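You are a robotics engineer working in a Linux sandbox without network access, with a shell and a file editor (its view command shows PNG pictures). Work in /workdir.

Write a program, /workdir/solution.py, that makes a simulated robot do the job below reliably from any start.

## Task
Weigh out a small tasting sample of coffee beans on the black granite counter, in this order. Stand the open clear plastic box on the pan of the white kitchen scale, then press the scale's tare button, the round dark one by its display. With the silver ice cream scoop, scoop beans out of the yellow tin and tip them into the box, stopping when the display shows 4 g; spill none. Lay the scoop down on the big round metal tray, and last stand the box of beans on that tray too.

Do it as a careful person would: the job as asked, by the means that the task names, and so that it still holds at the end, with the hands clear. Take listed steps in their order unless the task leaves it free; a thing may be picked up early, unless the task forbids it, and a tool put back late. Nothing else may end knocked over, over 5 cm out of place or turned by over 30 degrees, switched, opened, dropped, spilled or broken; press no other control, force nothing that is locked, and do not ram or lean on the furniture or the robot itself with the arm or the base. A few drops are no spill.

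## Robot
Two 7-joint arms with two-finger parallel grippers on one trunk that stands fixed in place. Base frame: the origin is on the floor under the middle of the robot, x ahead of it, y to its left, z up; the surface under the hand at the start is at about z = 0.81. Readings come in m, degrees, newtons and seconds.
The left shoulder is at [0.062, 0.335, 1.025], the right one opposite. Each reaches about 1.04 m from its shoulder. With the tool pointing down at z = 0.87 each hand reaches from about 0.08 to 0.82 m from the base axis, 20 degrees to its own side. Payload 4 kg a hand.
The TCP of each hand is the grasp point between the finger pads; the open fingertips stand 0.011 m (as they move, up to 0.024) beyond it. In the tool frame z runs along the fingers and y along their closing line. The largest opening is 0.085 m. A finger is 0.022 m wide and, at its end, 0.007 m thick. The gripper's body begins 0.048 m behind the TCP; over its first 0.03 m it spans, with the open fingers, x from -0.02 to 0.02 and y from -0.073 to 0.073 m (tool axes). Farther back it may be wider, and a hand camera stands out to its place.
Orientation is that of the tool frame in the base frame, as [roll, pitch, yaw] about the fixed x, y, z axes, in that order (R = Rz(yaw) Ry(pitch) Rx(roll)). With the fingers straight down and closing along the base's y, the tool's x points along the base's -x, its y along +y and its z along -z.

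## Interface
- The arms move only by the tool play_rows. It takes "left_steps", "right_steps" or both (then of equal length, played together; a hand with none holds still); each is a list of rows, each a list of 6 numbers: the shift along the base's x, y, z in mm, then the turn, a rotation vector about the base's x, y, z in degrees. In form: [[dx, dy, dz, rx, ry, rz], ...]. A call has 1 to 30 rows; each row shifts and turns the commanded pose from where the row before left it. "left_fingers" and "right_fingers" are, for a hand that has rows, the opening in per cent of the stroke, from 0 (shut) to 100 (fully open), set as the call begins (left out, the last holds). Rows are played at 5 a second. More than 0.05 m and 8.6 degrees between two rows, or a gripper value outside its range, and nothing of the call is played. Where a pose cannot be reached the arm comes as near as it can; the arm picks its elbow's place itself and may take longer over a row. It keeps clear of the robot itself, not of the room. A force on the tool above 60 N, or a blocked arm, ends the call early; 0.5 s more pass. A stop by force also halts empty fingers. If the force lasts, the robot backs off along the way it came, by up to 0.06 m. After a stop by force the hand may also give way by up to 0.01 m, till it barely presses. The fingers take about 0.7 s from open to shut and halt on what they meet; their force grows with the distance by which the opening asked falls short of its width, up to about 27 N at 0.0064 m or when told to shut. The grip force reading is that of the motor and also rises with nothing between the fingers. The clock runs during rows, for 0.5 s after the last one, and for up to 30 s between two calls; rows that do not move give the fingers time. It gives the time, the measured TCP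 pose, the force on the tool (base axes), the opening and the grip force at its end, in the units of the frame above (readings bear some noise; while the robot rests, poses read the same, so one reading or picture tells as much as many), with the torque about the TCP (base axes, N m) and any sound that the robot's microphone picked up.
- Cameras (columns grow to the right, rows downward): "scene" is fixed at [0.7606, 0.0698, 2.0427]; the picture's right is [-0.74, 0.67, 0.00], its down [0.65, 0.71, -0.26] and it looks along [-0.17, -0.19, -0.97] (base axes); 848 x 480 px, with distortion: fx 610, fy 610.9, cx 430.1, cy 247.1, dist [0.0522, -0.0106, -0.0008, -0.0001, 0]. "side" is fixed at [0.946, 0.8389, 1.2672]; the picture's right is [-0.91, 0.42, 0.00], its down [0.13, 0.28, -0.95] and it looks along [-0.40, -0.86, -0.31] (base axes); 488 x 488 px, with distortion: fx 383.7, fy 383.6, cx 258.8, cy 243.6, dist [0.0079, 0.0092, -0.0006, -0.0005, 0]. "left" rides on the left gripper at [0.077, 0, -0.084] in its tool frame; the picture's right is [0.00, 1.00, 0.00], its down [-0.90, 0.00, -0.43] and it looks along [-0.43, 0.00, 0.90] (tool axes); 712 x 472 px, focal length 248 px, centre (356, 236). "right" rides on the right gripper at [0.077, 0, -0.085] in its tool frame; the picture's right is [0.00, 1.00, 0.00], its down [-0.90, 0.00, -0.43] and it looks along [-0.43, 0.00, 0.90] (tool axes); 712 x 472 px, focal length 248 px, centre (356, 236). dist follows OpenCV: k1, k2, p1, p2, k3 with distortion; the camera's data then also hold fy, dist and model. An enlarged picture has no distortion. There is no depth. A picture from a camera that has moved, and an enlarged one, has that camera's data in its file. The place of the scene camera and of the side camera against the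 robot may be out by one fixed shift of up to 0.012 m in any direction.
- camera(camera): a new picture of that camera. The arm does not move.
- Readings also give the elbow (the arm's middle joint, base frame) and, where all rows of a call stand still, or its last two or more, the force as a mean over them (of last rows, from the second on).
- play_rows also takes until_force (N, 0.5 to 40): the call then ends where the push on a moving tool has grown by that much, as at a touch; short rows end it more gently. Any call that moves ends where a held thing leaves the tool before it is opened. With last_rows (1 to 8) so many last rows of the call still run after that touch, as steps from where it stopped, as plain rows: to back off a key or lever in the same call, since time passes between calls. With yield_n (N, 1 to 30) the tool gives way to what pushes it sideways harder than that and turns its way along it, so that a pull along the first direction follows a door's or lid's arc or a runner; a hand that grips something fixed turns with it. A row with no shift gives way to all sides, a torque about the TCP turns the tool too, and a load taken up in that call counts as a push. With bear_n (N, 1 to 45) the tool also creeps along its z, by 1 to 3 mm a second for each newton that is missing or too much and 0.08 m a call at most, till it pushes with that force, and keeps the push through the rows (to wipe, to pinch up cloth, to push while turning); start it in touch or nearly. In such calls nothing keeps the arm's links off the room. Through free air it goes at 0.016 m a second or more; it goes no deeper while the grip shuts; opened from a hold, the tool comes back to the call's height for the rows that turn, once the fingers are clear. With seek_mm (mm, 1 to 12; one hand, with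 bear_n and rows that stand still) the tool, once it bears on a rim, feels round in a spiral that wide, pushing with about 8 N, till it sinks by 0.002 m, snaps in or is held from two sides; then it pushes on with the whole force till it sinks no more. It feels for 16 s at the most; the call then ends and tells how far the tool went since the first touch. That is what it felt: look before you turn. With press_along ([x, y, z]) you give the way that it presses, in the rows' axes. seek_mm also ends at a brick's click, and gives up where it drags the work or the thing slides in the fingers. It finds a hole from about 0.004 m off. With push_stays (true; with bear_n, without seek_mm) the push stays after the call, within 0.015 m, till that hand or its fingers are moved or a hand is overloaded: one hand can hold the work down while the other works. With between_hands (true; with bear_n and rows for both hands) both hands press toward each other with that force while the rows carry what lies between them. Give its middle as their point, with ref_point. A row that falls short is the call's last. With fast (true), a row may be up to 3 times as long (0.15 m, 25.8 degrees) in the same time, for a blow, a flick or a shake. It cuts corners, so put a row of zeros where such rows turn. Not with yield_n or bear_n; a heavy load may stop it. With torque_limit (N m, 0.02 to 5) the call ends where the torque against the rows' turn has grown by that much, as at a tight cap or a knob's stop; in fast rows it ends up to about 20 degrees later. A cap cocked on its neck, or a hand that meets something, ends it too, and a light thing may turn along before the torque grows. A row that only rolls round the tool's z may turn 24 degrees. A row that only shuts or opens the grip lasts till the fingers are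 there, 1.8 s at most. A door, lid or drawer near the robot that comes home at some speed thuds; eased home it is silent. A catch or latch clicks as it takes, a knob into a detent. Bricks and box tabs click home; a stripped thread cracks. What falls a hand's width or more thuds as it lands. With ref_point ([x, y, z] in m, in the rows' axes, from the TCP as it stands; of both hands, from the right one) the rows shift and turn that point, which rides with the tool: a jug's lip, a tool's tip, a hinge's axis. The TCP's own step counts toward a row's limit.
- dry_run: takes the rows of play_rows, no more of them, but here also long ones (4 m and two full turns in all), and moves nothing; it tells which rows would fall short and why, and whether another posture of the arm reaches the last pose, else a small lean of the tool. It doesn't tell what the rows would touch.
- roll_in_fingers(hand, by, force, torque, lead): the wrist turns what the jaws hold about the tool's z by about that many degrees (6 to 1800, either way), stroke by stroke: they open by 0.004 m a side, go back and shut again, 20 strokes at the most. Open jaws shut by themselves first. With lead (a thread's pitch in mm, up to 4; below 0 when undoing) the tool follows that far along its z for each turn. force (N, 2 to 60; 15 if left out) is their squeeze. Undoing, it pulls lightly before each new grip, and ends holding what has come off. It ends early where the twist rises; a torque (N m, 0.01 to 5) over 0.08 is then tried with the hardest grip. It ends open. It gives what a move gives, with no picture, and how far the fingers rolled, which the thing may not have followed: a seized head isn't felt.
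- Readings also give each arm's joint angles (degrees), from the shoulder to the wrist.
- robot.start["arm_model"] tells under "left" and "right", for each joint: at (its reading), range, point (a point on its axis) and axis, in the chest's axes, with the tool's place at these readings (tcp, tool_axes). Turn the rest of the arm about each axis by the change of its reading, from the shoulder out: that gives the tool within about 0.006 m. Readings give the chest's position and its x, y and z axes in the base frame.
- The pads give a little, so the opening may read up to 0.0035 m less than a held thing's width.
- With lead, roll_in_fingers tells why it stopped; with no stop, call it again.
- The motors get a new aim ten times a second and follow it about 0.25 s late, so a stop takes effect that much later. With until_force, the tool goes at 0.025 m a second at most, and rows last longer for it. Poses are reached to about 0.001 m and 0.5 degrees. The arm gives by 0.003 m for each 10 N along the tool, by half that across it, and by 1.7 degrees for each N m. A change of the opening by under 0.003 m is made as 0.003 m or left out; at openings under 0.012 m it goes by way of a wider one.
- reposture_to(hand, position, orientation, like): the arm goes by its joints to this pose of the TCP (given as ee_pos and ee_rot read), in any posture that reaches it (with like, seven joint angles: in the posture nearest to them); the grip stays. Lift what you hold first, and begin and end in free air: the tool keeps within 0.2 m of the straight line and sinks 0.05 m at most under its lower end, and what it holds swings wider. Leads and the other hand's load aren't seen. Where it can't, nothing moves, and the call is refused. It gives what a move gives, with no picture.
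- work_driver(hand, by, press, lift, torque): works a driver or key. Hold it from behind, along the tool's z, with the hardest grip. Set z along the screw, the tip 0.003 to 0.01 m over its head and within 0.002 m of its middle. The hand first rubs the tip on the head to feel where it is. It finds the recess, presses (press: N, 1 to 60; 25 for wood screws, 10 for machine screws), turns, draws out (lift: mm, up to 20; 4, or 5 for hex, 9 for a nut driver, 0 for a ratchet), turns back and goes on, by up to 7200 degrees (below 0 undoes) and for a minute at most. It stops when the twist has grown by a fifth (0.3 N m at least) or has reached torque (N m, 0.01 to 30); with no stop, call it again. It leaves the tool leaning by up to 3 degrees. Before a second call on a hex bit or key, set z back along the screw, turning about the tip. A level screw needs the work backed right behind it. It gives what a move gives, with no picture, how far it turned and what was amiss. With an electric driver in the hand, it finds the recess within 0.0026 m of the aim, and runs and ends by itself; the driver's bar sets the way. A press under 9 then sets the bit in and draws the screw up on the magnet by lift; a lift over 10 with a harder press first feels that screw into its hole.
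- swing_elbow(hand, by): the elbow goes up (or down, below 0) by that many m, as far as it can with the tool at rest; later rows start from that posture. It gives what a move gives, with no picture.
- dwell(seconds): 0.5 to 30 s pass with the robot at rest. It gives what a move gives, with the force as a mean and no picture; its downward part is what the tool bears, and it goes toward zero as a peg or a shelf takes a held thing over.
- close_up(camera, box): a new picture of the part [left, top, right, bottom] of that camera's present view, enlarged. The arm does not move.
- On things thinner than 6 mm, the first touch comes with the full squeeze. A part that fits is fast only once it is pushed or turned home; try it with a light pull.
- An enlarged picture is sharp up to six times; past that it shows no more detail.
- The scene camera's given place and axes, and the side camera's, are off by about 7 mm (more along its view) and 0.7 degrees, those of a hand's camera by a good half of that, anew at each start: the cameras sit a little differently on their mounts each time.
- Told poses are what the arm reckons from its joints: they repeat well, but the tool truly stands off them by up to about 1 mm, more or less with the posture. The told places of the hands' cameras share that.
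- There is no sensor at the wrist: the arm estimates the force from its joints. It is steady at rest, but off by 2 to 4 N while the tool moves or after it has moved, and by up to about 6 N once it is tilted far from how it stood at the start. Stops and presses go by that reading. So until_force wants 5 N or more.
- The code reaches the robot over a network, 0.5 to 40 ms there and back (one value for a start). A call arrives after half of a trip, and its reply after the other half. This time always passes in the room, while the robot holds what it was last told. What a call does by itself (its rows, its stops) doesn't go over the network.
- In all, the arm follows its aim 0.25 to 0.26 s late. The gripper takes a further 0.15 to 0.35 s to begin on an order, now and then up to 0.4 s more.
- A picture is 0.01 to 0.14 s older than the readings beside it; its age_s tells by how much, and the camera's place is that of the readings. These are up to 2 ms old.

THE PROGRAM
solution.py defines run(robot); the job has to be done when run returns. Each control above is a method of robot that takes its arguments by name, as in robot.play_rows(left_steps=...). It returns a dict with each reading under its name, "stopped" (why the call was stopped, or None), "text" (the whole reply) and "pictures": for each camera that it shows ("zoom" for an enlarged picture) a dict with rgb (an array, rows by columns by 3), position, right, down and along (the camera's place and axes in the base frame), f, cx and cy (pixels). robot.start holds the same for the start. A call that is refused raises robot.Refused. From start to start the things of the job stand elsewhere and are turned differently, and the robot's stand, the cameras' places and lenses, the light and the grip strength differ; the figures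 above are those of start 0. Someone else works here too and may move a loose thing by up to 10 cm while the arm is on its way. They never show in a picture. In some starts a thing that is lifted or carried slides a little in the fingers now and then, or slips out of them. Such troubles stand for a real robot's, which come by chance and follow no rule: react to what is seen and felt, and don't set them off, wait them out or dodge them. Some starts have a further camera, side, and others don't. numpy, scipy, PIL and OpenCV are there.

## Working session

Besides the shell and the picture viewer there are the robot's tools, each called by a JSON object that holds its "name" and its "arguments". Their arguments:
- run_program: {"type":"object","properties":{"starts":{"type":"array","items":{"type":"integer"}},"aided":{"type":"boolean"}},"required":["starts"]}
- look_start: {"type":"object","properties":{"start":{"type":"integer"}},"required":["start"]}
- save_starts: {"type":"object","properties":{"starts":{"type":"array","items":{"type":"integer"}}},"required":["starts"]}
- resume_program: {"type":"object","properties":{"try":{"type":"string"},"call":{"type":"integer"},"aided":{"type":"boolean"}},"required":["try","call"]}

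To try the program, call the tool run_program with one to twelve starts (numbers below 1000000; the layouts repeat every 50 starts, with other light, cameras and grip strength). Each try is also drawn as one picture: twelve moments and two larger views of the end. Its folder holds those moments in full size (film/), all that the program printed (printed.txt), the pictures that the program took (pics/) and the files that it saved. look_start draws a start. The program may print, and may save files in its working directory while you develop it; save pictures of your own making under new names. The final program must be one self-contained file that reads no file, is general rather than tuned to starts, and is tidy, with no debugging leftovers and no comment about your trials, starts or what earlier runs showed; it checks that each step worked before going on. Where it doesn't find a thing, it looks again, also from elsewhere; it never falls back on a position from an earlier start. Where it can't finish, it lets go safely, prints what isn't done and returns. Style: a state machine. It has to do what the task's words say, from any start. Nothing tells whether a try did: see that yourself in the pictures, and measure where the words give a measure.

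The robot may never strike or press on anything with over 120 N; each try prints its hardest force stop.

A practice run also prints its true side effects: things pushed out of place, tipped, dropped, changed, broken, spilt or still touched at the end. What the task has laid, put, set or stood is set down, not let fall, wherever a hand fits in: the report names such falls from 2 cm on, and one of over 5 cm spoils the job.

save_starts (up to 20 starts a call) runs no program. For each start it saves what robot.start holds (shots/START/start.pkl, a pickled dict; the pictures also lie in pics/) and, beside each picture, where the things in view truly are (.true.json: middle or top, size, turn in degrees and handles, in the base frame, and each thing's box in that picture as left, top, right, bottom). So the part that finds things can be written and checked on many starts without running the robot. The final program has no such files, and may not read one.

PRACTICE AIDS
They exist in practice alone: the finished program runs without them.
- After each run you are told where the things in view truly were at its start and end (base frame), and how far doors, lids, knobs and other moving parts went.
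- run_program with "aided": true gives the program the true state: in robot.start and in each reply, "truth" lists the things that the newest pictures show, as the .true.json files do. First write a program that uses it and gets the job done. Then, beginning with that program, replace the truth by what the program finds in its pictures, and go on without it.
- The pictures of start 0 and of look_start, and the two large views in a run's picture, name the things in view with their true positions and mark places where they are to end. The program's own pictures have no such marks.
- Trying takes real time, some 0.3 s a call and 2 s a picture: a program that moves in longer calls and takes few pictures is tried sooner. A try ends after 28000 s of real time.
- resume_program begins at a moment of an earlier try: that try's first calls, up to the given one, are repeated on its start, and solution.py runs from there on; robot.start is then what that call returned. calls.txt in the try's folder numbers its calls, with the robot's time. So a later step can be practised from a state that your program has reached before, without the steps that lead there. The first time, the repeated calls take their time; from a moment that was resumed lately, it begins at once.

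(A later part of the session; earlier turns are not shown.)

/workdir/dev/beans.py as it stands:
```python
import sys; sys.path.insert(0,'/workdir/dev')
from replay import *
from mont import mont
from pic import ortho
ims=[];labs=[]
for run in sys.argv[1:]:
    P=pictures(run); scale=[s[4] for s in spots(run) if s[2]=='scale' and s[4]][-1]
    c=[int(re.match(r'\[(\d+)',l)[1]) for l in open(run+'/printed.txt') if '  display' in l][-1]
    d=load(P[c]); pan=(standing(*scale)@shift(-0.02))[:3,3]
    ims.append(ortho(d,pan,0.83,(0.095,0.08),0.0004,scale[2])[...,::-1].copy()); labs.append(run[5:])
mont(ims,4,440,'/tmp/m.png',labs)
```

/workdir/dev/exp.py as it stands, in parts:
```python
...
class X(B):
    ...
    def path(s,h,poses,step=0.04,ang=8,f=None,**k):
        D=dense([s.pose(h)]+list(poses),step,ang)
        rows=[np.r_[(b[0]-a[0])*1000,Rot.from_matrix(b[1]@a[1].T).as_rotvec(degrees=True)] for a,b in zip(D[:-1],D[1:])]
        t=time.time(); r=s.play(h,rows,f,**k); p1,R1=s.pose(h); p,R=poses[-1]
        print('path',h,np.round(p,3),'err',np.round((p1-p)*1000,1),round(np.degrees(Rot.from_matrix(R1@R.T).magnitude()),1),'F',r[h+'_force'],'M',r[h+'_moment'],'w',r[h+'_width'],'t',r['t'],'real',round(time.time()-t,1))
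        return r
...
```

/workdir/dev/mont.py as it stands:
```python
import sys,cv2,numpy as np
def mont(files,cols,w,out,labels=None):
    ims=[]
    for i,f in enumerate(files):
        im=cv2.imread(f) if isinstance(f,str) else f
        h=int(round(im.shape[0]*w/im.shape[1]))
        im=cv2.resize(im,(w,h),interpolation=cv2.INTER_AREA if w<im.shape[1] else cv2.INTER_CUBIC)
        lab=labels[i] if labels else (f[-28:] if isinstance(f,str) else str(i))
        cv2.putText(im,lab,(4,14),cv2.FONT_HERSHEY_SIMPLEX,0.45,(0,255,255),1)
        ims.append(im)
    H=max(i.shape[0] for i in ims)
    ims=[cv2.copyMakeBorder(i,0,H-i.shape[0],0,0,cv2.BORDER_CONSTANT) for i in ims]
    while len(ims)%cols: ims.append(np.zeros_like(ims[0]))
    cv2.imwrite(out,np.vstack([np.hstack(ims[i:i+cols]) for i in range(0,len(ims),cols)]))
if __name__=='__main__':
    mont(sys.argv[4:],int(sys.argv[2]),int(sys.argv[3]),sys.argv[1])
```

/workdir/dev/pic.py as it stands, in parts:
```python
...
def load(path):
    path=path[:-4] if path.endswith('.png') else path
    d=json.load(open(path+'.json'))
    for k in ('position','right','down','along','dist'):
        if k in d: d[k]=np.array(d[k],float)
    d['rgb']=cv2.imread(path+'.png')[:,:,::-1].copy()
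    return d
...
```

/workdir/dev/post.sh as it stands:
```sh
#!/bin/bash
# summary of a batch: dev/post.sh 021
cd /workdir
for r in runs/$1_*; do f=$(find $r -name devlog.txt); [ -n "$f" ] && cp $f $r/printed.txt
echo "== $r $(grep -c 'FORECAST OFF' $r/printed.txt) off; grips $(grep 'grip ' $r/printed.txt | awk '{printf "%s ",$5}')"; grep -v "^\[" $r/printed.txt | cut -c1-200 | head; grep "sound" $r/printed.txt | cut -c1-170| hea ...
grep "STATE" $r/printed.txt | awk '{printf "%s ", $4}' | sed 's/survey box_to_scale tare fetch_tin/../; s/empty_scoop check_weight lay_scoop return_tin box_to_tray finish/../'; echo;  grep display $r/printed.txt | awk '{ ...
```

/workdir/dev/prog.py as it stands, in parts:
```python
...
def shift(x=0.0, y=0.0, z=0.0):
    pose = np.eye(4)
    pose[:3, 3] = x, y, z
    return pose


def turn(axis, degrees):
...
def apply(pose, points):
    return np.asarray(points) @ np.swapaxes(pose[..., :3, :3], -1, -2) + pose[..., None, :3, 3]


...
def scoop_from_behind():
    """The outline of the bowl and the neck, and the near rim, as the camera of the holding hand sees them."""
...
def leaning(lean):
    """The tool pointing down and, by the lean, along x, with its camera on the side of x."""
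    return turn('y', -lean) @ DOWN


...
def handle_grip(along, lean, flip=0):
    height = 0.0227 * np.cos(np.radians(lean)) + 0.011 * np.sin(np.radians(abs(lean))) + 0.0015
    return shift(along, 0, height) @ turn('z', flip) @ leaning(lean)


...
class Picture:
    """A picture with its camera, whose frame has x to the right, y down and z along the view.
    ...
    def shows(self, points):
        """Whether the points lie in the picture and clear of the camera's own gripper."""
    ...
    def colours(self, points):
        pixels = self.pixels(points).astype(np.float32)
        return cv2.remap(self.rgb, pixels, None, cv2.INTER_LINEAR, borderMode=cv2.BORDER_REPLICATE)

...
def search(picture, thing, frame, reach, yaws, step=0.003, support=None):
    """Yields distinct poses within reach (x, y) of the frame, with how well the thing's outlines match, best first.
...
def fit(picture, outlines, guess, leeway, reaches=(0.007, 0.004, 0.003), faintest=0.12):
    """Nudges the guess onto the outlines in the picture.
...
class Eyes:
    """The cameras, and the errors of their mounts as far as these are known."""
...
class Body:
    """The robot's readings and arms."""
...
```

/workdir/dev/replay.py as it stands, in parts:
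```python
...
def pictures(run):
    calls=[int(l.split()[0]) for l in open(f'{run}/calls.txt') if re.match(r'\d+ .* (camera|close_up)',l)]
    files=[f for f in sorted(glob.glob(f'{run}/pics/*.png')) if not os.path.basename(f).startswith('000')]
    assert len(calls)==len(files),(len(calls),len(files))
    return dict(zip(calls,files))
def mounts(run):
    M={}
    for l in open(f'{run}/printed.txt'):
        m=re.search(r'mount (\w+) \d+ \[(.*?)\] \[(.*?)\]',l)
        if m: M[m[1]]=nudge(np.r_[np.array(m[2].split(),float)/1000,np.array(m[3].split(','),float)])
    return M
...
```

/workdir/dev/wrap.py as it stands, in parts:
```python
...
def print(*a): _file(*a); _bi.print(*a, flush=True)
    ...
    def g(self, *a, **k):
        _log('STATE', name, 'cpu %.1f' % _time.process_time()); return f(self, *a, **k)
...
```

{"name": "run_program", "arguments": {"starts": [100,101,103,104,105,107,108,116,119,122,125,129], "aided": true}}

```text
start 100: the program ran to its end; ended at 337 s after 205 calls; force stops 0; side effects: none; picture: runs/022_start100/film.png
truly, at the start (base frame, m): food box middle [0.5, -0.296, 0.84], turned -90.0 degrees; kitchen scale pan top [0.638, -0.096, 0.828], turned -90.0 degrees; kitchen scale tare button middle [0.534, -0.151, 0.829], slid to -0.0 (shut 0.0, open 0.002); ice cream scoop middle [0.484, 0.248, 0.823], turned 31.0 degrees; coffee bean tin middle [0.793, 0.08, 0.852], turned -91.0 degrees; serving tray middle [0.848, -0.439, 0.819], turned 95.0 degrees; lid middle [0.48, -0.496, 0.818], turned -90.0 degrees; kitchen scale middle [0.62, -0.096, 0.819], turned -90.0 degrees
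truly, at the end (base frame, m): food box middle [0.875, -0.419, 0.844], turned 120.0 degrees; kitchen scale pan top [0.638, -0.096, 0.828], turned -90.0 degrees; kitchen scale tare button middle [0.534, -0.151, 0.829], slid to -0.0 (shut 0.0, open 0.002); ice cream scoop middle [0.768, -0.422, 0.827], turned -60.0 degrees; coffee bean tin middle [0.793, 0.079, 0.852], turned -93.0 degrees; serving tray middle [0.848, -0.439, 0.819], turned 95.0 degrees; lid middle [0.48, -0.496, 0.818], turned -90.0 degrees
truly, parts that move: kitchen scale tare button slides from 0 (shut) to 2 (open) mm: -0 at the start, -0 to 1.5 on the way, -0 at the end
Done.

start 101: the program ran to its end; ended at 345 s after 203 calls; force stops 0; side effects: none; picture: runs/022_start101/film.png
truly, at the start (base frame, m): food box middle [0.5, -0.056, 0.84], turned -90.0 degrees; kitchen scale pan top [0.638, 0.144, 0.828], turned -90.0 degrees; kitchen scale tare button middle [0.534, 0.089, 0.829], slid to -0.0 (shut 0.0, open 0.002); ice cream scoop middle [0.483, 0.375, 0.823], turned 133.0 degrees; coffee bean tin middle [0.813, 0.205, 0.852], turned 34.0 degrees; serving tray middle [0.829, -0.202, 0.819], turned 161.0 degrees; lid middle [0.48, -0.256, 0.818], turned -90.0 degrees; kitchen scale middle [0.62, 0.144, 0.819], turned -90.0 degrees
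truly, at the end (base frame, m): food box middle [0.798, -0.255, 0.844], turned -120.0 degrees; kitchen scale pan top [0.638, 0.144, 0.828], turned -90.0 degrees; kitchen scale tare button middle [0.534, 0.089, 0.829], slid to -0.0 (shut 0.0, open 0.002); ice cream scoop middle [0.771, -0.129, 0.827], turned 19.0 degrees; coffee bean tin middle [0.811, 0.203, 0.852], turned 28.0 degrees; serving tray middle [0.829, -0.202, 0.819], turned 161.0 degrees
truly, parts that move: kitchen scale tare button slides from 0 (shut) to 2 (open) mm: -0 at the start, -0 to 1.6 on the way, -0 at the end
Done.

start 103: the program ran to its end; ended at 257 s after 142 calls; force stops 0; side effects: none; picture: runs/022_start103/film.png
truly, at the start (base frame, m): food box middle [0.41, -0.152, 0.84], turned -42.0 degrees; kitchen scale pan top [0.667, 0.0, 0.828], turned -90.0 degrees; kitchen scale tare button middle [0.563, -0.055, 0.829], slid to -0.0 (shut 0.0, open 0.002); ice cream scoop middle [0.673, 0.379, 0.823], turned 127.0 degrees; coffee bean tin middle [0.507, 0.388, 0.852], turned 51.0 degrees; serving tray middle [0.876, -0.364, 0.819], turned -80.0 degrees; kitchen scale middle [0.649, 0.0, 0.819], turned -90.0 degrees; lid middle [0.509, -0.4, 0.818], turned -90.0 degrees
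truly, at the end (base frame, m): food box middle [0.894, -0.3, 0.844], turned 41.0 degrees; kitchen scale pan top [0.667, 0.0, 0.828], turned -90.0 degrees; kitchen scale tare button middle [0.563, -0.055, 0.829], slid to -0.0 (shut 0.0, open 0.002); ice cream scoop middle [0.782, -0.386, 0.827], turned -60.0 degrees; coffee bean tin middle [0.505, 0.389, 0.852], turned 45.0 degrees; serving tray middle [0.876, -0.364, 0.819], turned -80.0 degrees
truly, parts that move: kitchen scale tare button slides from 0 (shut) to 2 (open) mm: -0 at the start, -0 to 1.5 on the way, -0 at the end; counter linen top drawer slides from 0 (shut) to 424 (open) mm: 0 at the start, 0 to 0 on the way, 0 at the end; counter linen middle drawer slides from 0 (shut) to 424 (open) mm: 0 at the start, 0 to 0 on the way, 0 at the end
Done.

start 104: the program ran to its end; ended at 315 s after 201 calls; force stops 0; side effects: none; picture: runs/022_start104/film.png
truly, at the start (base frame, m): food box middle [0.396, -0.012, 0.84], turned -154.0 degrees; kitchen scale pan top [0.588, 0.196, 0.828], turned -90.0 degrees; kitchen scale tare button middle [0.484, 0.141, 0.829], slid to -0.0 (shut 0.0, open 0.002); ice cream scoop middle [0.453, 0.555, 0.823], turned -123.0 degrees; coffee bean tin middle [0.595, 0.353, 0.852], turned 162.0 degrees; serving tray middle [0.779, -0.291, 0.819], turned 112.0 degrees; kitchen scale middle [0.57, 0.196, 0.819], turned -90.0 degrees; lid middle [0.43, -0.204, 0.818], turned -90.0 degrees
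truly, at the end (base frame, m): food box middle [0.748, -0.29, 0.844], turned 0.0 degrees; kitchen scale pan top [0.588, 0.196, 0.828], turned -90.0 degrees; kitchen scale tare button middle [0.484, 0.141, 0.829], slid to -0.0 (shut 0.0, open 0.002); ice cream scoop middle [0.74, -0.2, 0.827], turned 0.0 degrees; coffee bean tin middle [0.594, 0.358, 0.852], turned 164.0 degrees; serving tray middle [0.779, -0.291, 0.819], turned 112.0 degrees
truly, parts that move: kitchen scale tare button slides from 0 (shut) to 2 (open) mm: -0 at the start, -0 to 1.5 on the way, -0 at the end; counter linen top drawer slides from 0 (shut) to 424 (open) mm: 0 at the start, 0 to 0 on the way, 0 at the end; counter linen middle drawer slides from 0 (shut) to 424 (open) mm: 0 at the start, 0 to 0 on the way, 0 at the end
Done.

start 105: the program ran to its end; ended at 311 s after 194 calls; force stops 0; side effects: none; picture: runs/022_start105/film.png
truly, at the start (base frame, m): food box middle [0.478, -0.076, 0.84], turned -9.0 degrees; kitchen scale pan top [0.588, 0.113, 0.828], turned -90.0 degrees; kitchen scale tare button middle [0.484, 0.058, 0.829], slid to -0.0 (shut 0.0, open 0.002); ice cream scoop middle [0.429, 0.535, 0.823], turned 93.0 degrees; coffee bean tin middle [0.491, 0.303, 0.852], turned -100.0 degrees; serving tray middle [0.856, -0.252, 0.819], turned 168.0 degrees; lid middle [0.43, -0.287, 0.818], turned -90.0 degrees; kitchen scale middle [0.57, 0.113, 0.819], turned -90.0 degrees
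truly, at the end (base frame, m): food box middle [0.878, -0.18, 0.844], turned 140.0 degrees; kitchen scale pan top [0.588, 0.113, 0.828], turned -90.0 degrees; kitchen scale tare button middle [0.484, 0.058, 0.829], slid to -0.0 (shut 0.0, open 0.002); ice cream scoop middle [0.761, -0.239, 0.827], turned -80.0 degrees; coffee bean tin middle [0.498, 0.316, 0.852], turned -87.0 degrees; serving tray middle [0.856, -0.252, 0.819], turned 168.0 degrees
truly, parts that move: kitchen scale tare button slides from 0 (shut) to 2 (open) mm: -0 at the start, -0 to 1.5 on the way, -0 at the end; counter linen top drawer slides from 0 (shut) to 424 (open) mm: 0 at the start, 0 to 0 on the way, 0 at the end
Done.

start 107: the program ran to its end; ended at 381 s after 230 calls; force stops 0; side effects: none; picture: runs/022_start107/film.png
truly, at the start (base frame, m): food box middle [0.415, -0.045, 0.84], turned 12.0 degrees; kitchen scale pan top [0.694, 0.1, 0.828], turned -90.0 degrees; kitchen scale tare button middle [0.59, 0.045, 0.829], slid to -0.0 (shut 0.0, open 0.002); ice cream scoop middle [0.531, 0.305, 0.823], turned -175.0 degrees; coffee bean tin middle [0.904, 0.313, 0.852], turned -92.0 degrees; serving tray middle [0.877, -0.344, 0.819], turned -80.0 degrees; lid middle [0.536, -0.3, 0.818], turned -90.0 degrees; kitchen scale middle [0.676, 0.1, 0.819], turned -90.0 degrees
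truly, at the end (base frame, m): food box middle [0.901, -0.308, 0.844], turned 0.0 degrees; kitchen scale pan top [0.694, 0.1, 0.828], turned -90.0 degrees; kitchen scale tare button middle [0.59, 0.045, 0.829], slid to -0.0 (shut 0.0, open 0.002); ice cream scoop middle [0.786, -0.355, 0.827], turned -60.0 degrees; coffee bean tin middle [0.907, 0.305, 0.852], turned -107.0 degrees; serving tray middle [0.877, -0.344, 0.819], turned -80.0 degrees
truly, parts that move: kitchen scale tare button slides from 0 (shut) to 2 (open) mm: -0 at the start, -0 to 1.5 on the way, -0 at the end; counter linen top drawer slides from 0 (shut) to 424 (open) mm: 0 at the start, 0 to 0 on the way, 0 at the end; counter linen middle drawer slides from 0 (shut) to 424 (open) mm: 0 at the start, 0 to 0 on the way, 0 at the end
turn_scoop: the scoop slipped out of the left hand
Done.

start 108: the program ran to its end; ended at 339 s after 211 calls; force stops 0; side effects: none; picture: runs/022_start108/film.png
truly, at the start (base frame, m): food box middle [0.457, -0.311, 0.84], turned -167.0 degrees; kitchen scale pan top [0.588, -0.15, 0.828], turned -90.0 degrees; kitchen scale tare button middle [0.484, -0.205, 0.829], slid to -0.0 (shut 0.0, open 0.002); ice cream scoop middle [0.411, 0.283, 0.823], turned 26.0 degrees; coffee bean tin middle [0.63, 0.286, 0.852], turned 33.0 degrees; serving tray middle [0.779, -0.526, 0.819], turned -81.0 degrees; kitchen scale middle [0.57, -0.15, 0.819], turned -90.0 degrees; lid middle [0.43, -0.55, 0.818], turned -90.0 degrees; enamel mug middle [0.75, 0.285, 0.848], turned -90.0 degrees
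truly, at the end (base frame, m): food box middle [0.778, -0.524, 0.844], turned -100.0 degrees; kitchen scale pan top [0.588, -0.15, 0.828], turned -90.0 degrees; kitchen scale tare button middle [0.484, -0.205, 0.829], slid to -0.0 (shut 0.0, open 0.002); ice cream scoop middle [0.694, -0.484, 0.827], turned -100.0 degrees; coffee bean tin middle [0.629, 0.289, 0.852], turned 34.0 degrees; serving tray middle [0.779, -0.526, 0.819], turned -81.0 degrees; lid middle [0.43, -0.55, 0.818], turned -90.0 degrees
truly, parts that move: kitchen scale tare button slides from 0 (shut) to 2 (open) mm: -0 at the start, -0 to 1.5 on the way, -0 at the end; counter linen top drawer slides from 0 (shut) to 424 (open) mm: 0 at the start, 0 to 0 on the way, 0 at the end; counter linen middle drawer slides from 0 (shut) to 424 (open) mm: 0 at the start, 0 to 0 on the way, 0 at the end
Done.

start 116: the program ran to its end; ended at 333 s after 195 calls; force stops 0; side effects: none; picture: runs/022_start116/film.png
truly, at the start (base frame, m): food box middle [0.467, -0.347, 0.84], turned 153.0 degrees; kitchen scale pan top [0.638, -0.143, 0.828], turned -90.0 degrees; kitchen scale tare button middle [0.534, -0.198, 0.829], slid to -0.0 (shut 0.0, open 0.002); ice cream scoop middle [0.651, 0.386, 0.823], turned 144.0 degrees; coffee bean tin middle [0.458, 0.04, 0.852], turned 23.0 degrees; serving tray middle [0.849, -0.54, 0.819], turned -5.0 degrees; lid middle [0.48, -0.543, 0.818], turned -90.0 degrees; kitchen scale middle [0.62, -0.143, 0.819], turned -90.0 degrees
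truly, at the end (base frame, m): food box middle [0.871, -0.471, 0.844], turned 40.0 degrees; kitchen scale pan top [0.638, -0.143, 0.828], turned -90.0 degrees; kitchen scale tare button middle [0.534, -0.198, 0.829], slid to -0.0 (shut 0.0, open 0.002); ice cream scoop middle [0.753, -0.556, 0.827], turned -60.0 degrees; coffee bean tin middle [0.456, 0.031, 0.852], turned 25.0 degrees; serving tray middle [0.849, -0.54, 0.819], turned -5.0 degrees; lid middle [0.48, -0.543, 0.818], turned -90.0 degrees
truly, parts that move: kitchen scale tare button slides from 0 (shut) to 2 (open) mm: -0 at the start, -0 to 1.6 on the way, -0 at the end; counter linen top drawer slides from 0 (shut) to 424 (open) mm: 0 at the start, 0 to 0 on the way, 0 at the end; counter linen middle drawer slides from 0 (shut) to 424 (open) mm: 0 at the start, 0 to 0 on the way, 0 at the end
Done.

start 119: the program ran to its end; ended at 341 s after 216 calls; force stops 0; side effects: none; picture: runs/022_start119/film.png
truly, at the start (base frame, m): food box middle [0.905, 0.054, 0.84], turned -178.0 degrees; kitchen scale pan top [0.752, -0.1, 0.828], turned 90.0 degrees; kitchen scale tare button middle [0.856, -0.045, 0.829], slid to -0.0 (shut 0.0, open 0.002); ice cream scoop middle [0.746, -0.406, 0.823], turned 5.0 degrees; coffee bean tin middle [0.721, -0.281, 0.852], turned -147.0 degrees; serving tray middle [0.582, 0.459, 0.819], turned -89.0 degrees; kitchen scale middle [0.77, -0.1, 0.819], turned 90.0 degrees
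truly, at the end (base frame, m): food box middle [0.578, 0.458, 0.844], turned 60.0 degrees; kitchen scale pan top [0.752, -0.1, 0.828], turned 90.0 degrees; kitchen scale tare button middle [0.856, -0.045, 0.829], slid to -0.0 (shut 0.0, open 0.002); ice cream scoop middle [0.657, 0.413, 0.827], turned 60.0 degrees; coffee bean tin middle [0.719, -0.282, 0.852], turned -152.0 degrees; serving tray middle [0.582, 0.459, 0.819], turned -89.0 degrees; enamel mug middle [0.59, -0.535, 0.848], turned 90.0 degrees
truly, parts that move: kitchen scale tare button slides from 0 (shut) to 2 (open) mm: -0 at the start, -0 to 1.3 on the way, -0 at the end
survey: no hand can get a view
Done.

start 122: the program ran to its end; ended at 427 s after 252 calls; force stops 0; side effects: none; picture: runs/022_start122/film.png
truly, at the start (base frame, m): food box middle [0.386, -0.313, 0.84], turned -101.0 degrees; kitchen scale pan top [0.588, -0.143, 0.828], turned -90.0 degrees; kitchen scale tare button middle [0.484, -0.198, 0.829], slid to -0.0 (shut 0.0, open 0.002); ice cream scoop middle [0.59, 0.344, 0.823], turned -25.0 degrees; coffee bean tin middle [0.76, -0.056, 0.852], turned 6.0 degrees; serving tray middle [0.781, -0.551, 0.819], turned 134.0 degrees; kitchen scale middle [0.57, -0.143, 0.819], turned -90.0 degrees; lid middle [0.43, -0.543, 0.818], turned -90.0 degrees; enamel mug middle [0.75, 0.292, 0.848], turned -90.0 degrees
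truly, at the end (base frame, m): food box middle [0.776, -0.546, 0.844], turned 60.0 degrees; kitchen scale pan top [0.588, -0.143, 0.828], turned -90.0 degrees; kitchen scale tare button middle [0.484, -0.198, 0.829], slid to -0.0 (shut 0.0, open 0.002); ice cream scoop middle [0.7, -0.5, 0.827], turned 60.0 degrees; coffee bean tin middle [0.765, -0.058, 0.852], turned -5.0 degrees; serving tray middle [0.781, -0.551, 0.819], turned 133.0 degrees; lid middle [0.43, -0.543, 0.818], turned -90.0 degrees
truly, parts that move: kitchen scale tare button slides from 0 (shut) to 2 (open) mm: -0 at the start, -0 to 1.6 on the way, -0 at the end; counter linen top drawer slides from 0 (shut) to 424 (open) mm: 0 at the start, 0 to 0 on the way, 0 at the end
Done.

start 125: the program ran to its end; ended at 251 s after 146 calls; force stops 0; side effects: none; picture: runs/022_start125/film.png
truly, at the start (base frame, m): food box middle [0.609, -0.248, 0.84], turned 40.0 degrees; kitchen scale pan top [0.784, -0.05, 0.828], turned -90.0 degrees; kitchen scale tare button middle [0.68, -0.105, 0.829], slid to -0.0 (shut 0.0, open 0.002); ice cream scoop middle [0.616, 0.501, 0.823], turned 29.0 degrees; coffee bean tin middle [0.559, 0.157, 0.852], turned 158.0 degrees; serving tray middle [0.926, -0.38, 0.819], turned -90.0 degrees; lid middle [0.626, -0.45, 0.818], turned -90.0 degrees; kitchen scale middle [0.766, -0.05, 0.819], turned -90.0 degrees
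truly, at the end (base frame, m): food box middle [0.952, -0.314, 0.844], turned 41.0 degrees; kitchen scale pan top [0.784, -0.05, 0.828], turned -90.0 degrees; kitchen scale tare button middle [0.68, -0.105, 0.829], slid to -0.0 (shut 0.0, open 0.002); ice cream scoop middle [0.838, -0.399, 0.827], turned -60.0 degrees; coffee bean tin middle [0.551, 0.161, 0.852], turned 149.0 degrees; serving tray middle [0.926, -0.38, 0.819], turned -90.0 degrees
truly, parts that move: kitchen scale tare button slides from 0 (shut) to 2 (open) mm: -0 at the start, -0 to 1.6 on the way, -0 at the end; counter linen top drawer slides from 0 (shut) to 424 (open) mm: 0 at the start, 0 to 0 on the way, 0 at the end; counter linen middle drawer slides from 0 (shut) to 424 (open) mm: 0 at the start, 0 to 0 on the way, 0 at the end
Done.

start 129: the program ran to its end; ended at 365 s after 246 calls; force stops 0; side effects: none; picture: runs/022_start129/film.png
truly, at the start (base frame, m): food box middle [0.45, -0.401, 0.84], turned -90.0 degrees; kitchen scale pan top [0.588, -0.201, 0.828], turned -90.0 degrees; kitchen scale tare button middle [0.484, -0.256, 0.829], slid to -0.0 (shut 0.0, open 0.002); ice cream scoop middle [0.473, 0.193, 0.823], turned -128.0 degrees; coffee bean tin middle [0.747, -0.031, 0.852], turned 118.0 degrees; serving tray middle [0.827, -0.613, 0.819], turned -138.0 degrees; lid middle [0.43, -0.601, 0.818], turned -90.0 degrees; kitchen scale middle [0.57, -0.201, 0.819], turned -90.0 degrees
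truly, at the end (base frame, m): food box middle [0.802, -0.685, 0.844], turned 140.0 degrees; kitchen scale pan top [0.588, -0.201, 0.828], turned -90.0 degrees; kitchen scale tare button middle [0.484, -0.256, 0.829], slid to -0.0 (shut 0.0, open 0.002); ice cream scoop middle [0.769, -0.546, 0.827], turned -140.0 degrees; coffee bean tin middle [0.753, -0.029, 0.852], turned 112.0 degrees; serving tray middle [0.827, -0.613, 0.819], turned -138.0 degrees; lid middle [0.43, -0.601, 0.818], turned -90.0 degrees
truly, parts that move: kitchen scale tare button slides from 0 (shut) to 2 (open) mm: -0 at the start, -0 to 1.5 on the way, -0 at the end; counter linen middle drawer slides from 0 (shut) to 424 (open) mm: 0 at the start, 0 to 0 on the way, 0 at the end
Done.
```

```bash
cd /workdir; dev/post.sh 022; python dev/beans.py runs/022_*; cmp solution.py dev/sol_022.py && echo same
```

```text
== runs/022_start100 0 off; grips 59.4 60.4 58.9 59.0 60.2 59.0 59.9 59.1 
Done.
.. take_scoop turn_scoop take_scoop dig pour dig pour .. 
?(80)(80)000000002222333333333333334444444
== runs/022_start101 0 off; grips 47.8 49.2 48.1 48.0 49.3 48.3 48.7 48.4 
Done.
.. take_scoop dig pour dig pour .. 
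?(80)(80)00?0000000222222333333?3333334444444
== runs/022_start103 0 off; grips 63.9 65.5 64.4 73.9 68.6 
Done.
.. take_scoop turn_scoop take_scoop dig pour .. 
?(80)?00000002334444444
== runs/022_start104 0 off; grips 64.1 64.7 64.3 73.5 73.8 73.0 73.0 70.6 
Done.
.. take_scoop turn_scoop take_scoop dig pour dig pour .. 
?(80)(80)0000000022333333333333333333333334444?444
== runs/022_start105 0 off; grips 51.8 53.5 53.1 56.9 58.6 57.6 68.5 64.4 
Done.
.. take_scoop dig pour dig pour .. 
?(80)?0?0000000022222222?33333833333334444444
== runs/022_start107 1 off; grips 59.4 60.4 59.1 SEEN SEEN SEEN SEEN SEEN 
turn_scoop: the scoop slipped out of the left hand
Done.
.. take_scoop turn_scoop recover turn_scoop take_scoop dig pour dig pour .. 
?(80)(80)000000002233333333333333?3?34334444444
== runs/022_start108 0 off; grips 59.1 60.5 59.1 61.1 62.2 61.8 67.5 64.3 
Done.
.. take_scoop turn_scoop take_scoop dig pour dig pour .. 
(80)(80)0?000000022333333333333333333333334444444
== runs/022_start116 0 off; grips 58.9 60.7 60.4 58.9 60.5 59.4 60.2 59.9 
Done.
.. take_scoop turn_scoop take_scoop dig pour dig pour .. 
?(80)?0000000022222333333333333334444444
== runs/022_start119 1 off; grips 60.4 61.1 60.9 60.6 60.9 60.9 60.9 60.9 
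survey: no hand can get a view
Done.
survey recover .. take_scoop dig pour dig pour .. 
(80)?00000?0000222333333333333333333334444444
== runs/022_start122 0 off; grips 66.3 66.4 66.2 77.3 cpu 77.3 80.9 69.2 69.6 69.5 74.5 76.6 
Done.
.. take_scoop turn_scoop take_scoop dig pour dig regrip empty_scoop box_to_scale fetch_tin take_scoop dig pour .. 
(80)(80)0000000000022222222222222222223333334444444
== runs/022_start125 0 off; grips 47.3 SEEN 50.0 57.5 58.8 
Done.
.. take_scoop dig pour .. 
?(80)(80)0?0000222234444444
== runs/022_start129 0 off; grips 58.7 58.5 61.8 63.3 63.5 63.5 68.8 69.2 
Done.
.. take_scoop dig pour dig pour .. 
?(80)(80)000000022222333333333333333333333333333333333334444444
same
```

View /tmp/m.png

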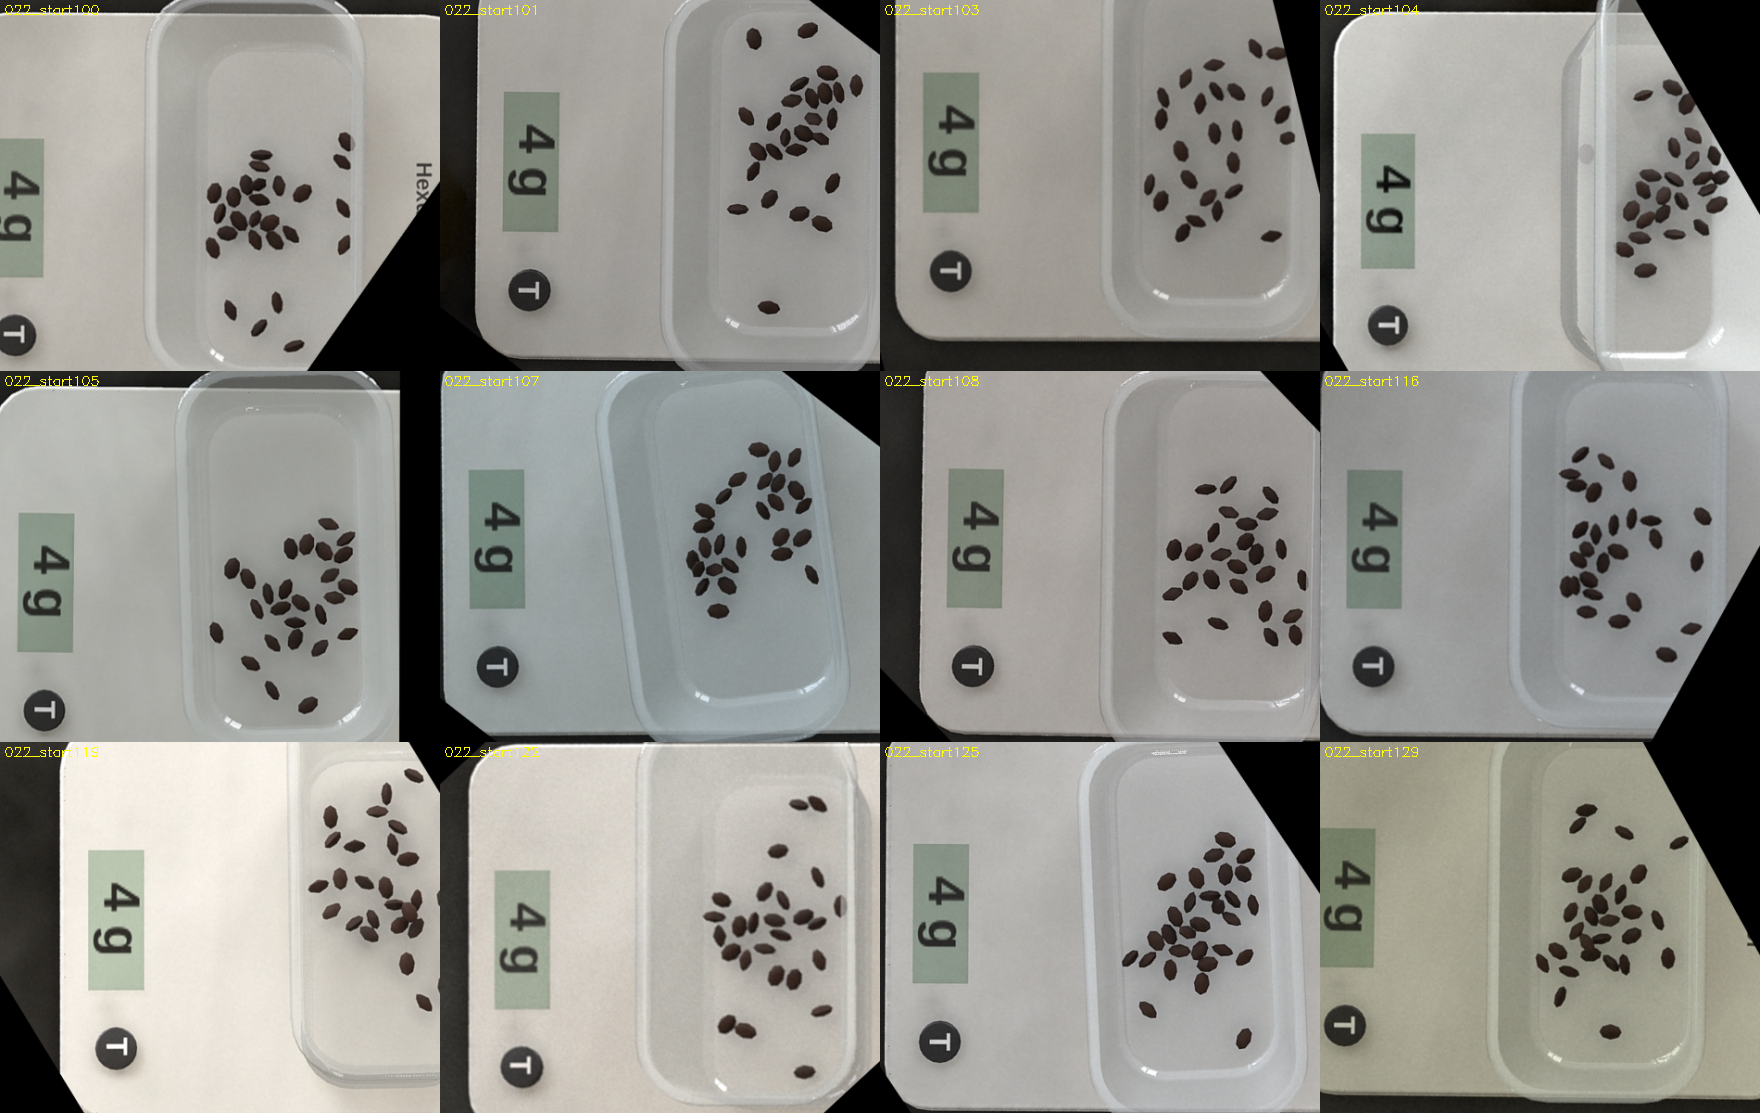

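```bash
cd /workdir; grep -n "grip\|STATE\|spot tin\|spot box" runs/022_start107/printed.txt | sed -n '12,48p' | cut -c1-140; echo; head -32 runs/022_start119/printed.txt | cut -c1-170; python - <<'E'
import sys; sys.path.insert(0,'dev')
from replay import *
from mont import mont
ims=[];labs=[]
for run in ('runs/022_start107','runs/022_start125'):
    P=pictures(run)
    for l in open(run+'/printed.txt'):
        if '  grip' in l:
            c=int(re.match(r'\[(\d+)',l)[1]); ims.append(cv2.imread(P[c])); labs.append(run[-3:]+' '+str(c)+' '+l.split()[4])
mont(ims[2:10],4,450,'/tmp/m.png',labs[2:10])
E
```

```text
68:[55 104s] STATE take_scoop cpu 13.4
69:[55 104s] STATE turn_scoop cpu 13.4
78:[62 121s] STATE recover cpu 14.7
82:[64 124s]   spot box fixed (0.705 0.097 90) err [ 0.7 -1.4] yaw 0.4
83:[64 124s]   spot tin fixed (0.611 0.424 0) err [-1.2 -0.6] yaw 0.0
86:[64 124s] STATE turn_scoop cpu 16.3
97:[73 143s] STATE take_scoop cpu 17.7
103:[78 151s] STATE dig cpu 18.3
106:[81 155s]   spot tin hand (0.614 0.426 0) err [1.8 0.5] yaw 0.0
108:[83 158s]   grip lean 59.4 [-56.8   0.2  21.6] err [ 1.4 -0.5  1.8]
109:[83 158s]   spot tin hand (0.613 0.425 0) err [1.3 0.4] yaw 0.0
112:[86 163s]   grip lean 60.4 [-56.3   0.1  19.2] err [ 2.4 -1.3  2.8]
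113:[86 163s]   spot tin hand (0.618 0.423 0) err [1.5 0.1] yaw 0.0
115:[89 169s]   grip lean 59.1 [-56.8   0.4  20.3] err [ 1.5 -1.6  2.1]
116:[89 169s]   spot tin hand (0.615 0.425 0) err [ 1.2 -0.3] yaw 0.0
117:[89 169s] STATE pour cpu 18.9
121:[92 174s]   spot box hand (0.707 0.099 90) err [2.7 0.6] yaw 0.4
153:[145 228s] STATE dig cpu 22.7
155:[147 231s]   spot tin hand (0.615 0.425 0) err [1.2 0.3] yaw 0.0
157:[149 235s]   grip NOT SEEN
158:[149 235s]   spot tin hand (0.601 0.432 0) err [0.3 0.4] yaw 0.0
161:[152 240s]   grip NOT SEEN
162:[152 240s]   spot tin hand (0.589 0.439 0) err [0.4 0.4] yaw 0.0
164:[155 246s]   grip NOT SEEN
165:[155 246s]   spot tin hand (0.565 0.451 0) err [1.1 0.7] yaw 0.0
166:[155 246s] STATE pour cpu 23.2
170:[158 252s]   spot box hand (0.707 0.099 93) err [5.7 0.6] yaw 1.4
186:[179 275s] STATE empty_scoop cpu 26.1
188:[181 282s]   spot tin hand (0.566 0.451 0) err [1.9 0.5] yaw 0.0
190:[183 285s]   grip NOT SEEN
191:[183 285s]   spot tin hand (0.562 0.467 0) err [1.3 0.8] yaw 0.0
196:[190 306s]   grip NOT SEEN
197:[190 306s]   spot tin hand (0.541 0.497 0) err [1.7 0.3] yaw 0.0
199:[191 307s] STATE check_weight cpu 29.6
203:[196 310s] STATE lay_scoop cpu 29.7
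215:[206 333s] STATE return_tin cpu 31.2
217:[208 337s]   spot tin hand (0.540 0.498 0) err [0.4 0.7] yaw 0.0

[0 0s] STATE survey cpu 0.4
[1 4s]   go left [ 280  710 1070] off 0.9 mm 0.1 w 85.1 q [-52  18  12  81  -4  82  34]
[2 8s]   go right [ 280 -710 1070] off 0.8 mm 0.4 w 85.1 q [-57  18   5  81  -1  82  31]
[3 8s]   spot scale fixed (0.749 -0.105 -180) err [-21.2  -5.3] yaw 0.1
[3 8s]   spot tray fixed (0.560 0.457 -0) err [-21.5  -1.6] yaw 0.0
[3 8s]   spot box fixed (0.885 0.050 2) err [-20.2  -3.7] yaw 0.4
[3 8s]   spot tin fixed (0.699 -0.290 -0) err [-21.8  -8.5] yaw 0.0
[3 8s]   spot scoop fixed (0.725 -0.417 6) err [-21.5 -10.7] yaw 1.4
[3 8s]   spot lid fixed (0.889 0.297 90) 
[3 8s]   spot mug fixed (0.565 -0.570 0) err [-25. -35.] yaw 0.0
[5 17s]   go left [717   7 973] off 1.0 mm 0.1 w 85.1 q [ 10  58 -24  36  -4  75  40]
[7 21s]   go left [ 674 -118  998] off 1.2 mm 0.1 w 85.1 q [ 42  56  13  29  -6  77 -97]
survey: no hand can get a view
[8 21s] STATE recover cpu 5.5
[9 26s]   go left [ 280  710 1070] off 1.5 mm 0.1 w 85.1 q [-38  19  31  81 -10  82  40]
[10 26s]   spot scale fixed (0.749 -0.105 -180) err [-21.1  -5.3] yaw 0.1
[10 26s]   spot tray fixed (0.561 0.457 -0) err [-21.5  -1.5] yaw 0.0
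[10 26s]   spot box fixed (0.885 0.050 2) err [-20.2  -3.7] yaw 0.4
[10 26s]   spot tin fixed (0.699 -0.290 -0) err [-21.8  -8.5] yaw 0.0
[10 26s]   spot scoop fixed (0.724 -0.417 6) err [-21.5 -10.7] yaw 1.4
[10 26s]   spot lid fixed (0.889 0.297 90) err [-21.3  -2.9] yaw 0.0
[10 26s] STATE survey cpu 6.8
[11 26s]   spot scale fixed (0.749 -0.105 -180) err [-21.2  -5.3] yaw 0.1
[11 26s]   spot tray fixed (0.561 0.457 -0) err [-21.5  -1.5] yaw 0.0
[11 26s]   spot box fixed (0.885 0.050 2) err [-20.2  -3.7] yaw 0.4
[11 26s]   spot tin fixed (0.699 -0.290 -0) err [-21.8  -8.6] yaw 0.0
[11 26s]   spot scoop fixed (0.725 -0.417 6) err [-21.5 -10.7] yaw 1.4
[11 26s]   spot lid fixed (0.889 0.297 90) err [-21.3  -2.9] yaw 0.0
[11 26s]   spot mug fixed (0.565 -0.570 0) err [-25. -35.] yaw 0.0
[13 35s]   go left [677 -10 971] off 1.2 mm 0.1 w 85.1 q [ 17  42 -14  68  -2  46  36]
[15 39s]   go left [651 -96 987] off 0.3 mm 0.1 w 85.1 q [ 45  45  17  55  -9  58 -63]
[17 42s]   go left [ 702  -82 1007] off 1.0 mm 0.2 w 85.1 q [  40   48   25   49  -28   61 -139]
```

View /tmp/m.png

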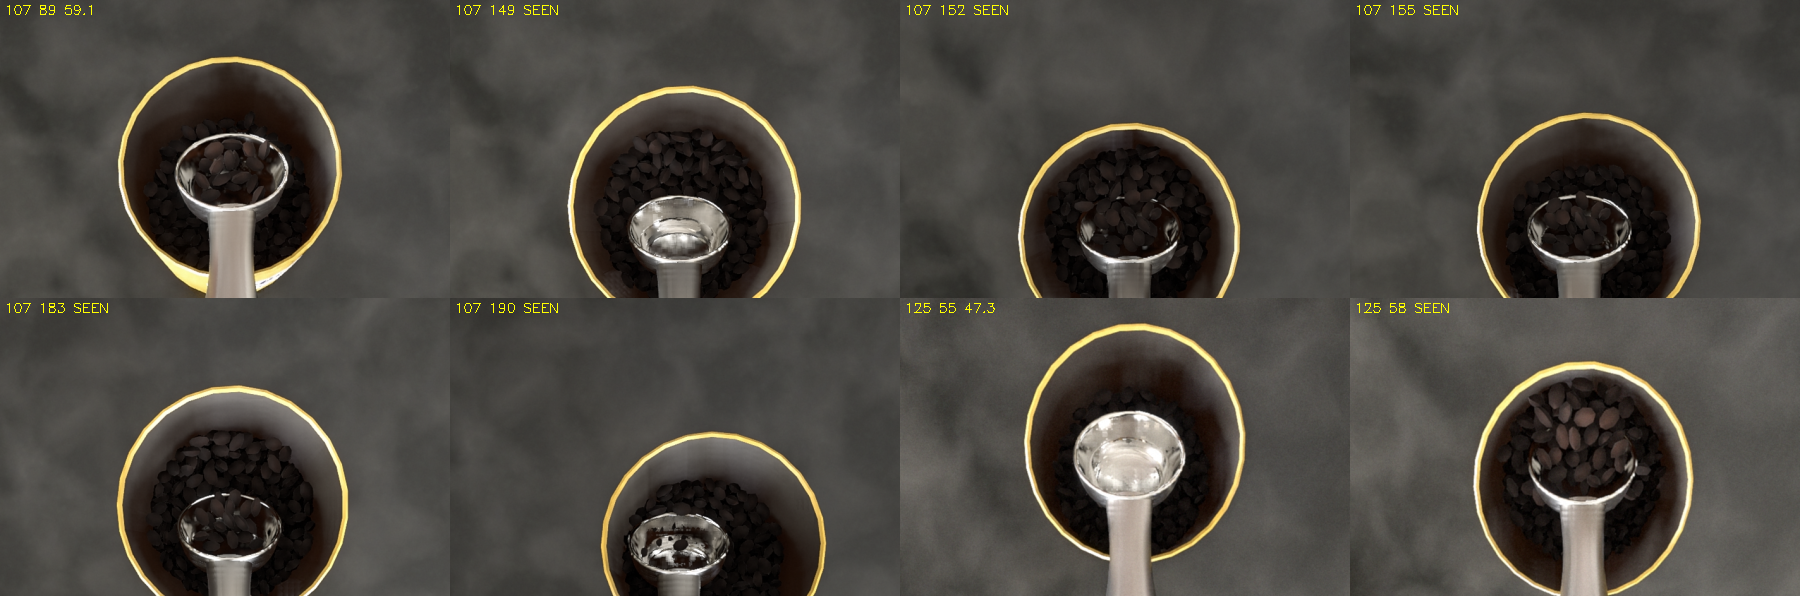

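```bash
cd /workdir; cat > dev/t_grip4.py <<'E'
"""Replays all grip measurements of runs against the logged results."""
import sys,pickle; sys.path.insert(0,'/workdir/dev')
from replay import *
np.set_printoptions(suppress=True,precision=1,linewidth=200)
st=pickle.load(open('/workdir/shots/0/start.pkl','rb')); b=Body(type('R',(),{'start':st})); e=Eyes(b)
MOUNT={n:m for n,(a,m) in e.mounts.items()}
def cases(run):
    P=pictures(run); M=mounts(run); side='left'; grip=None; out=[]
    for l in open(run+'/printed.txt'):
        m=re.search(r'go (left|right) .* w ([\d.]+)',l)
        if m and 20<float(m[2])<29: side=m[1]
        if 'STATE take_scoop' in l: grip=None
        if '  grip' in l:
            c=int(re.match(r'\[(\d+)',l)[1]); p=Picture(load(P[c]),0.0,M[side]); tool=p.told_pose@inv(MOUNT[side])
            m=re.search(r'lean ([\d.]+) \[(.*?)\]',l)
            now=m and shift(*np.array(m[2].split(),float)/1000)@leaning(float(m[1]))
            if grip is None: grip=handle_grip(-0.055,60 if not m or float(m[1])>56 else 48)
            out.append((c,p,tool,grip,now))
            if m: grip=now
    return out
def lean(g): return np.degrees(np.arctan2(g[0,2],-g[2,2]))
if __name__=='__main__':
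  for run in sys.argv[1:]:
    for c,p,tool,grip,now in cases(run):
        if now is not None: continue
        o=scoop_from_behind()
        G=list(product(np.arange(-40,12,0.5),(-0.0015,0,0.0015)))
        sc=np.array([tool@turn('y',pv)@inv(grip)@shift(y=a) for pv,a in G])
        i,u=(p.colours(apply(sc,o[0].points+f*o[0].normals)).mean(-1) for f in (-0.001,0.0015))
        s=np.tanh(2*(i-u)/(i+u+40)).mean(1); k=s.argmax()
        pose,share,marks=fit(p,o,sc[k],[0.004,0.001,0.004,0,2,0],(0.003,0.002,0.0012)); g=inv(pose)@tool
        print(run[-8:],c,'prior %.1f'%lean(grip),'guess',G[k],'score %.2f'%s[k],'share %.2f'%share,marks.sought,len(marks.points),'lean %.1f'%lean(g),1000*g[:3,3],'shown %.2f'%p.shows(apply(pose,o[0].points)).mean())
E
python dev/t_grip4.py runs/022_start107 runs/022_start125 runs/020_start9
```

```text
start107 149 prior 59.1 guess (np.float64(-12.0), 0.0015) score 0.53 share 0.81 78 63 lean 68.0 [-55.8  -0.9  27.5] shown 0.83
start107 152 prior 59.1 guess (np.float64(-14.0), 0.0015) score 0.41 share 0.76 78 59 lean 73.3 [-57.2  -1.   20.2] shown 0.83
start107 155 prior 59.1 guess (np.float64(-11.5), 0.0015) score 0.54 share 0.78 80 62 lean 70.7 [-57.6  -1.3  21. ] shown 0.86
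start107 183 prior 59.1 guess (np.float64(-12.0), 0.0015) score 0.48 share 0.76 80 61 lean 70.2 [-57.6  -1.1  22.9] shown 0.86
start107 190 prior 59.1 guess (np.float64(-16.0), 0.0015) score 0.48 share 0.74 76 56 lean 74.8 [-58.6  -0.7  21.7] shown 0.80
start125 58 prior 47.3 guess (np.float64(-1.5), 0.0015) score 0.38 share 0.80 86 69 lean 49.3 [-54.2  -3.3  20.2] shown 0.94
0_start9 113 prior 47.7 guess (np.float64(0.5), 0.0015) score 0.45 share 0.78 88 69 lean 48.5 [-56.9  -0.3  21.5] shown 0.97
```

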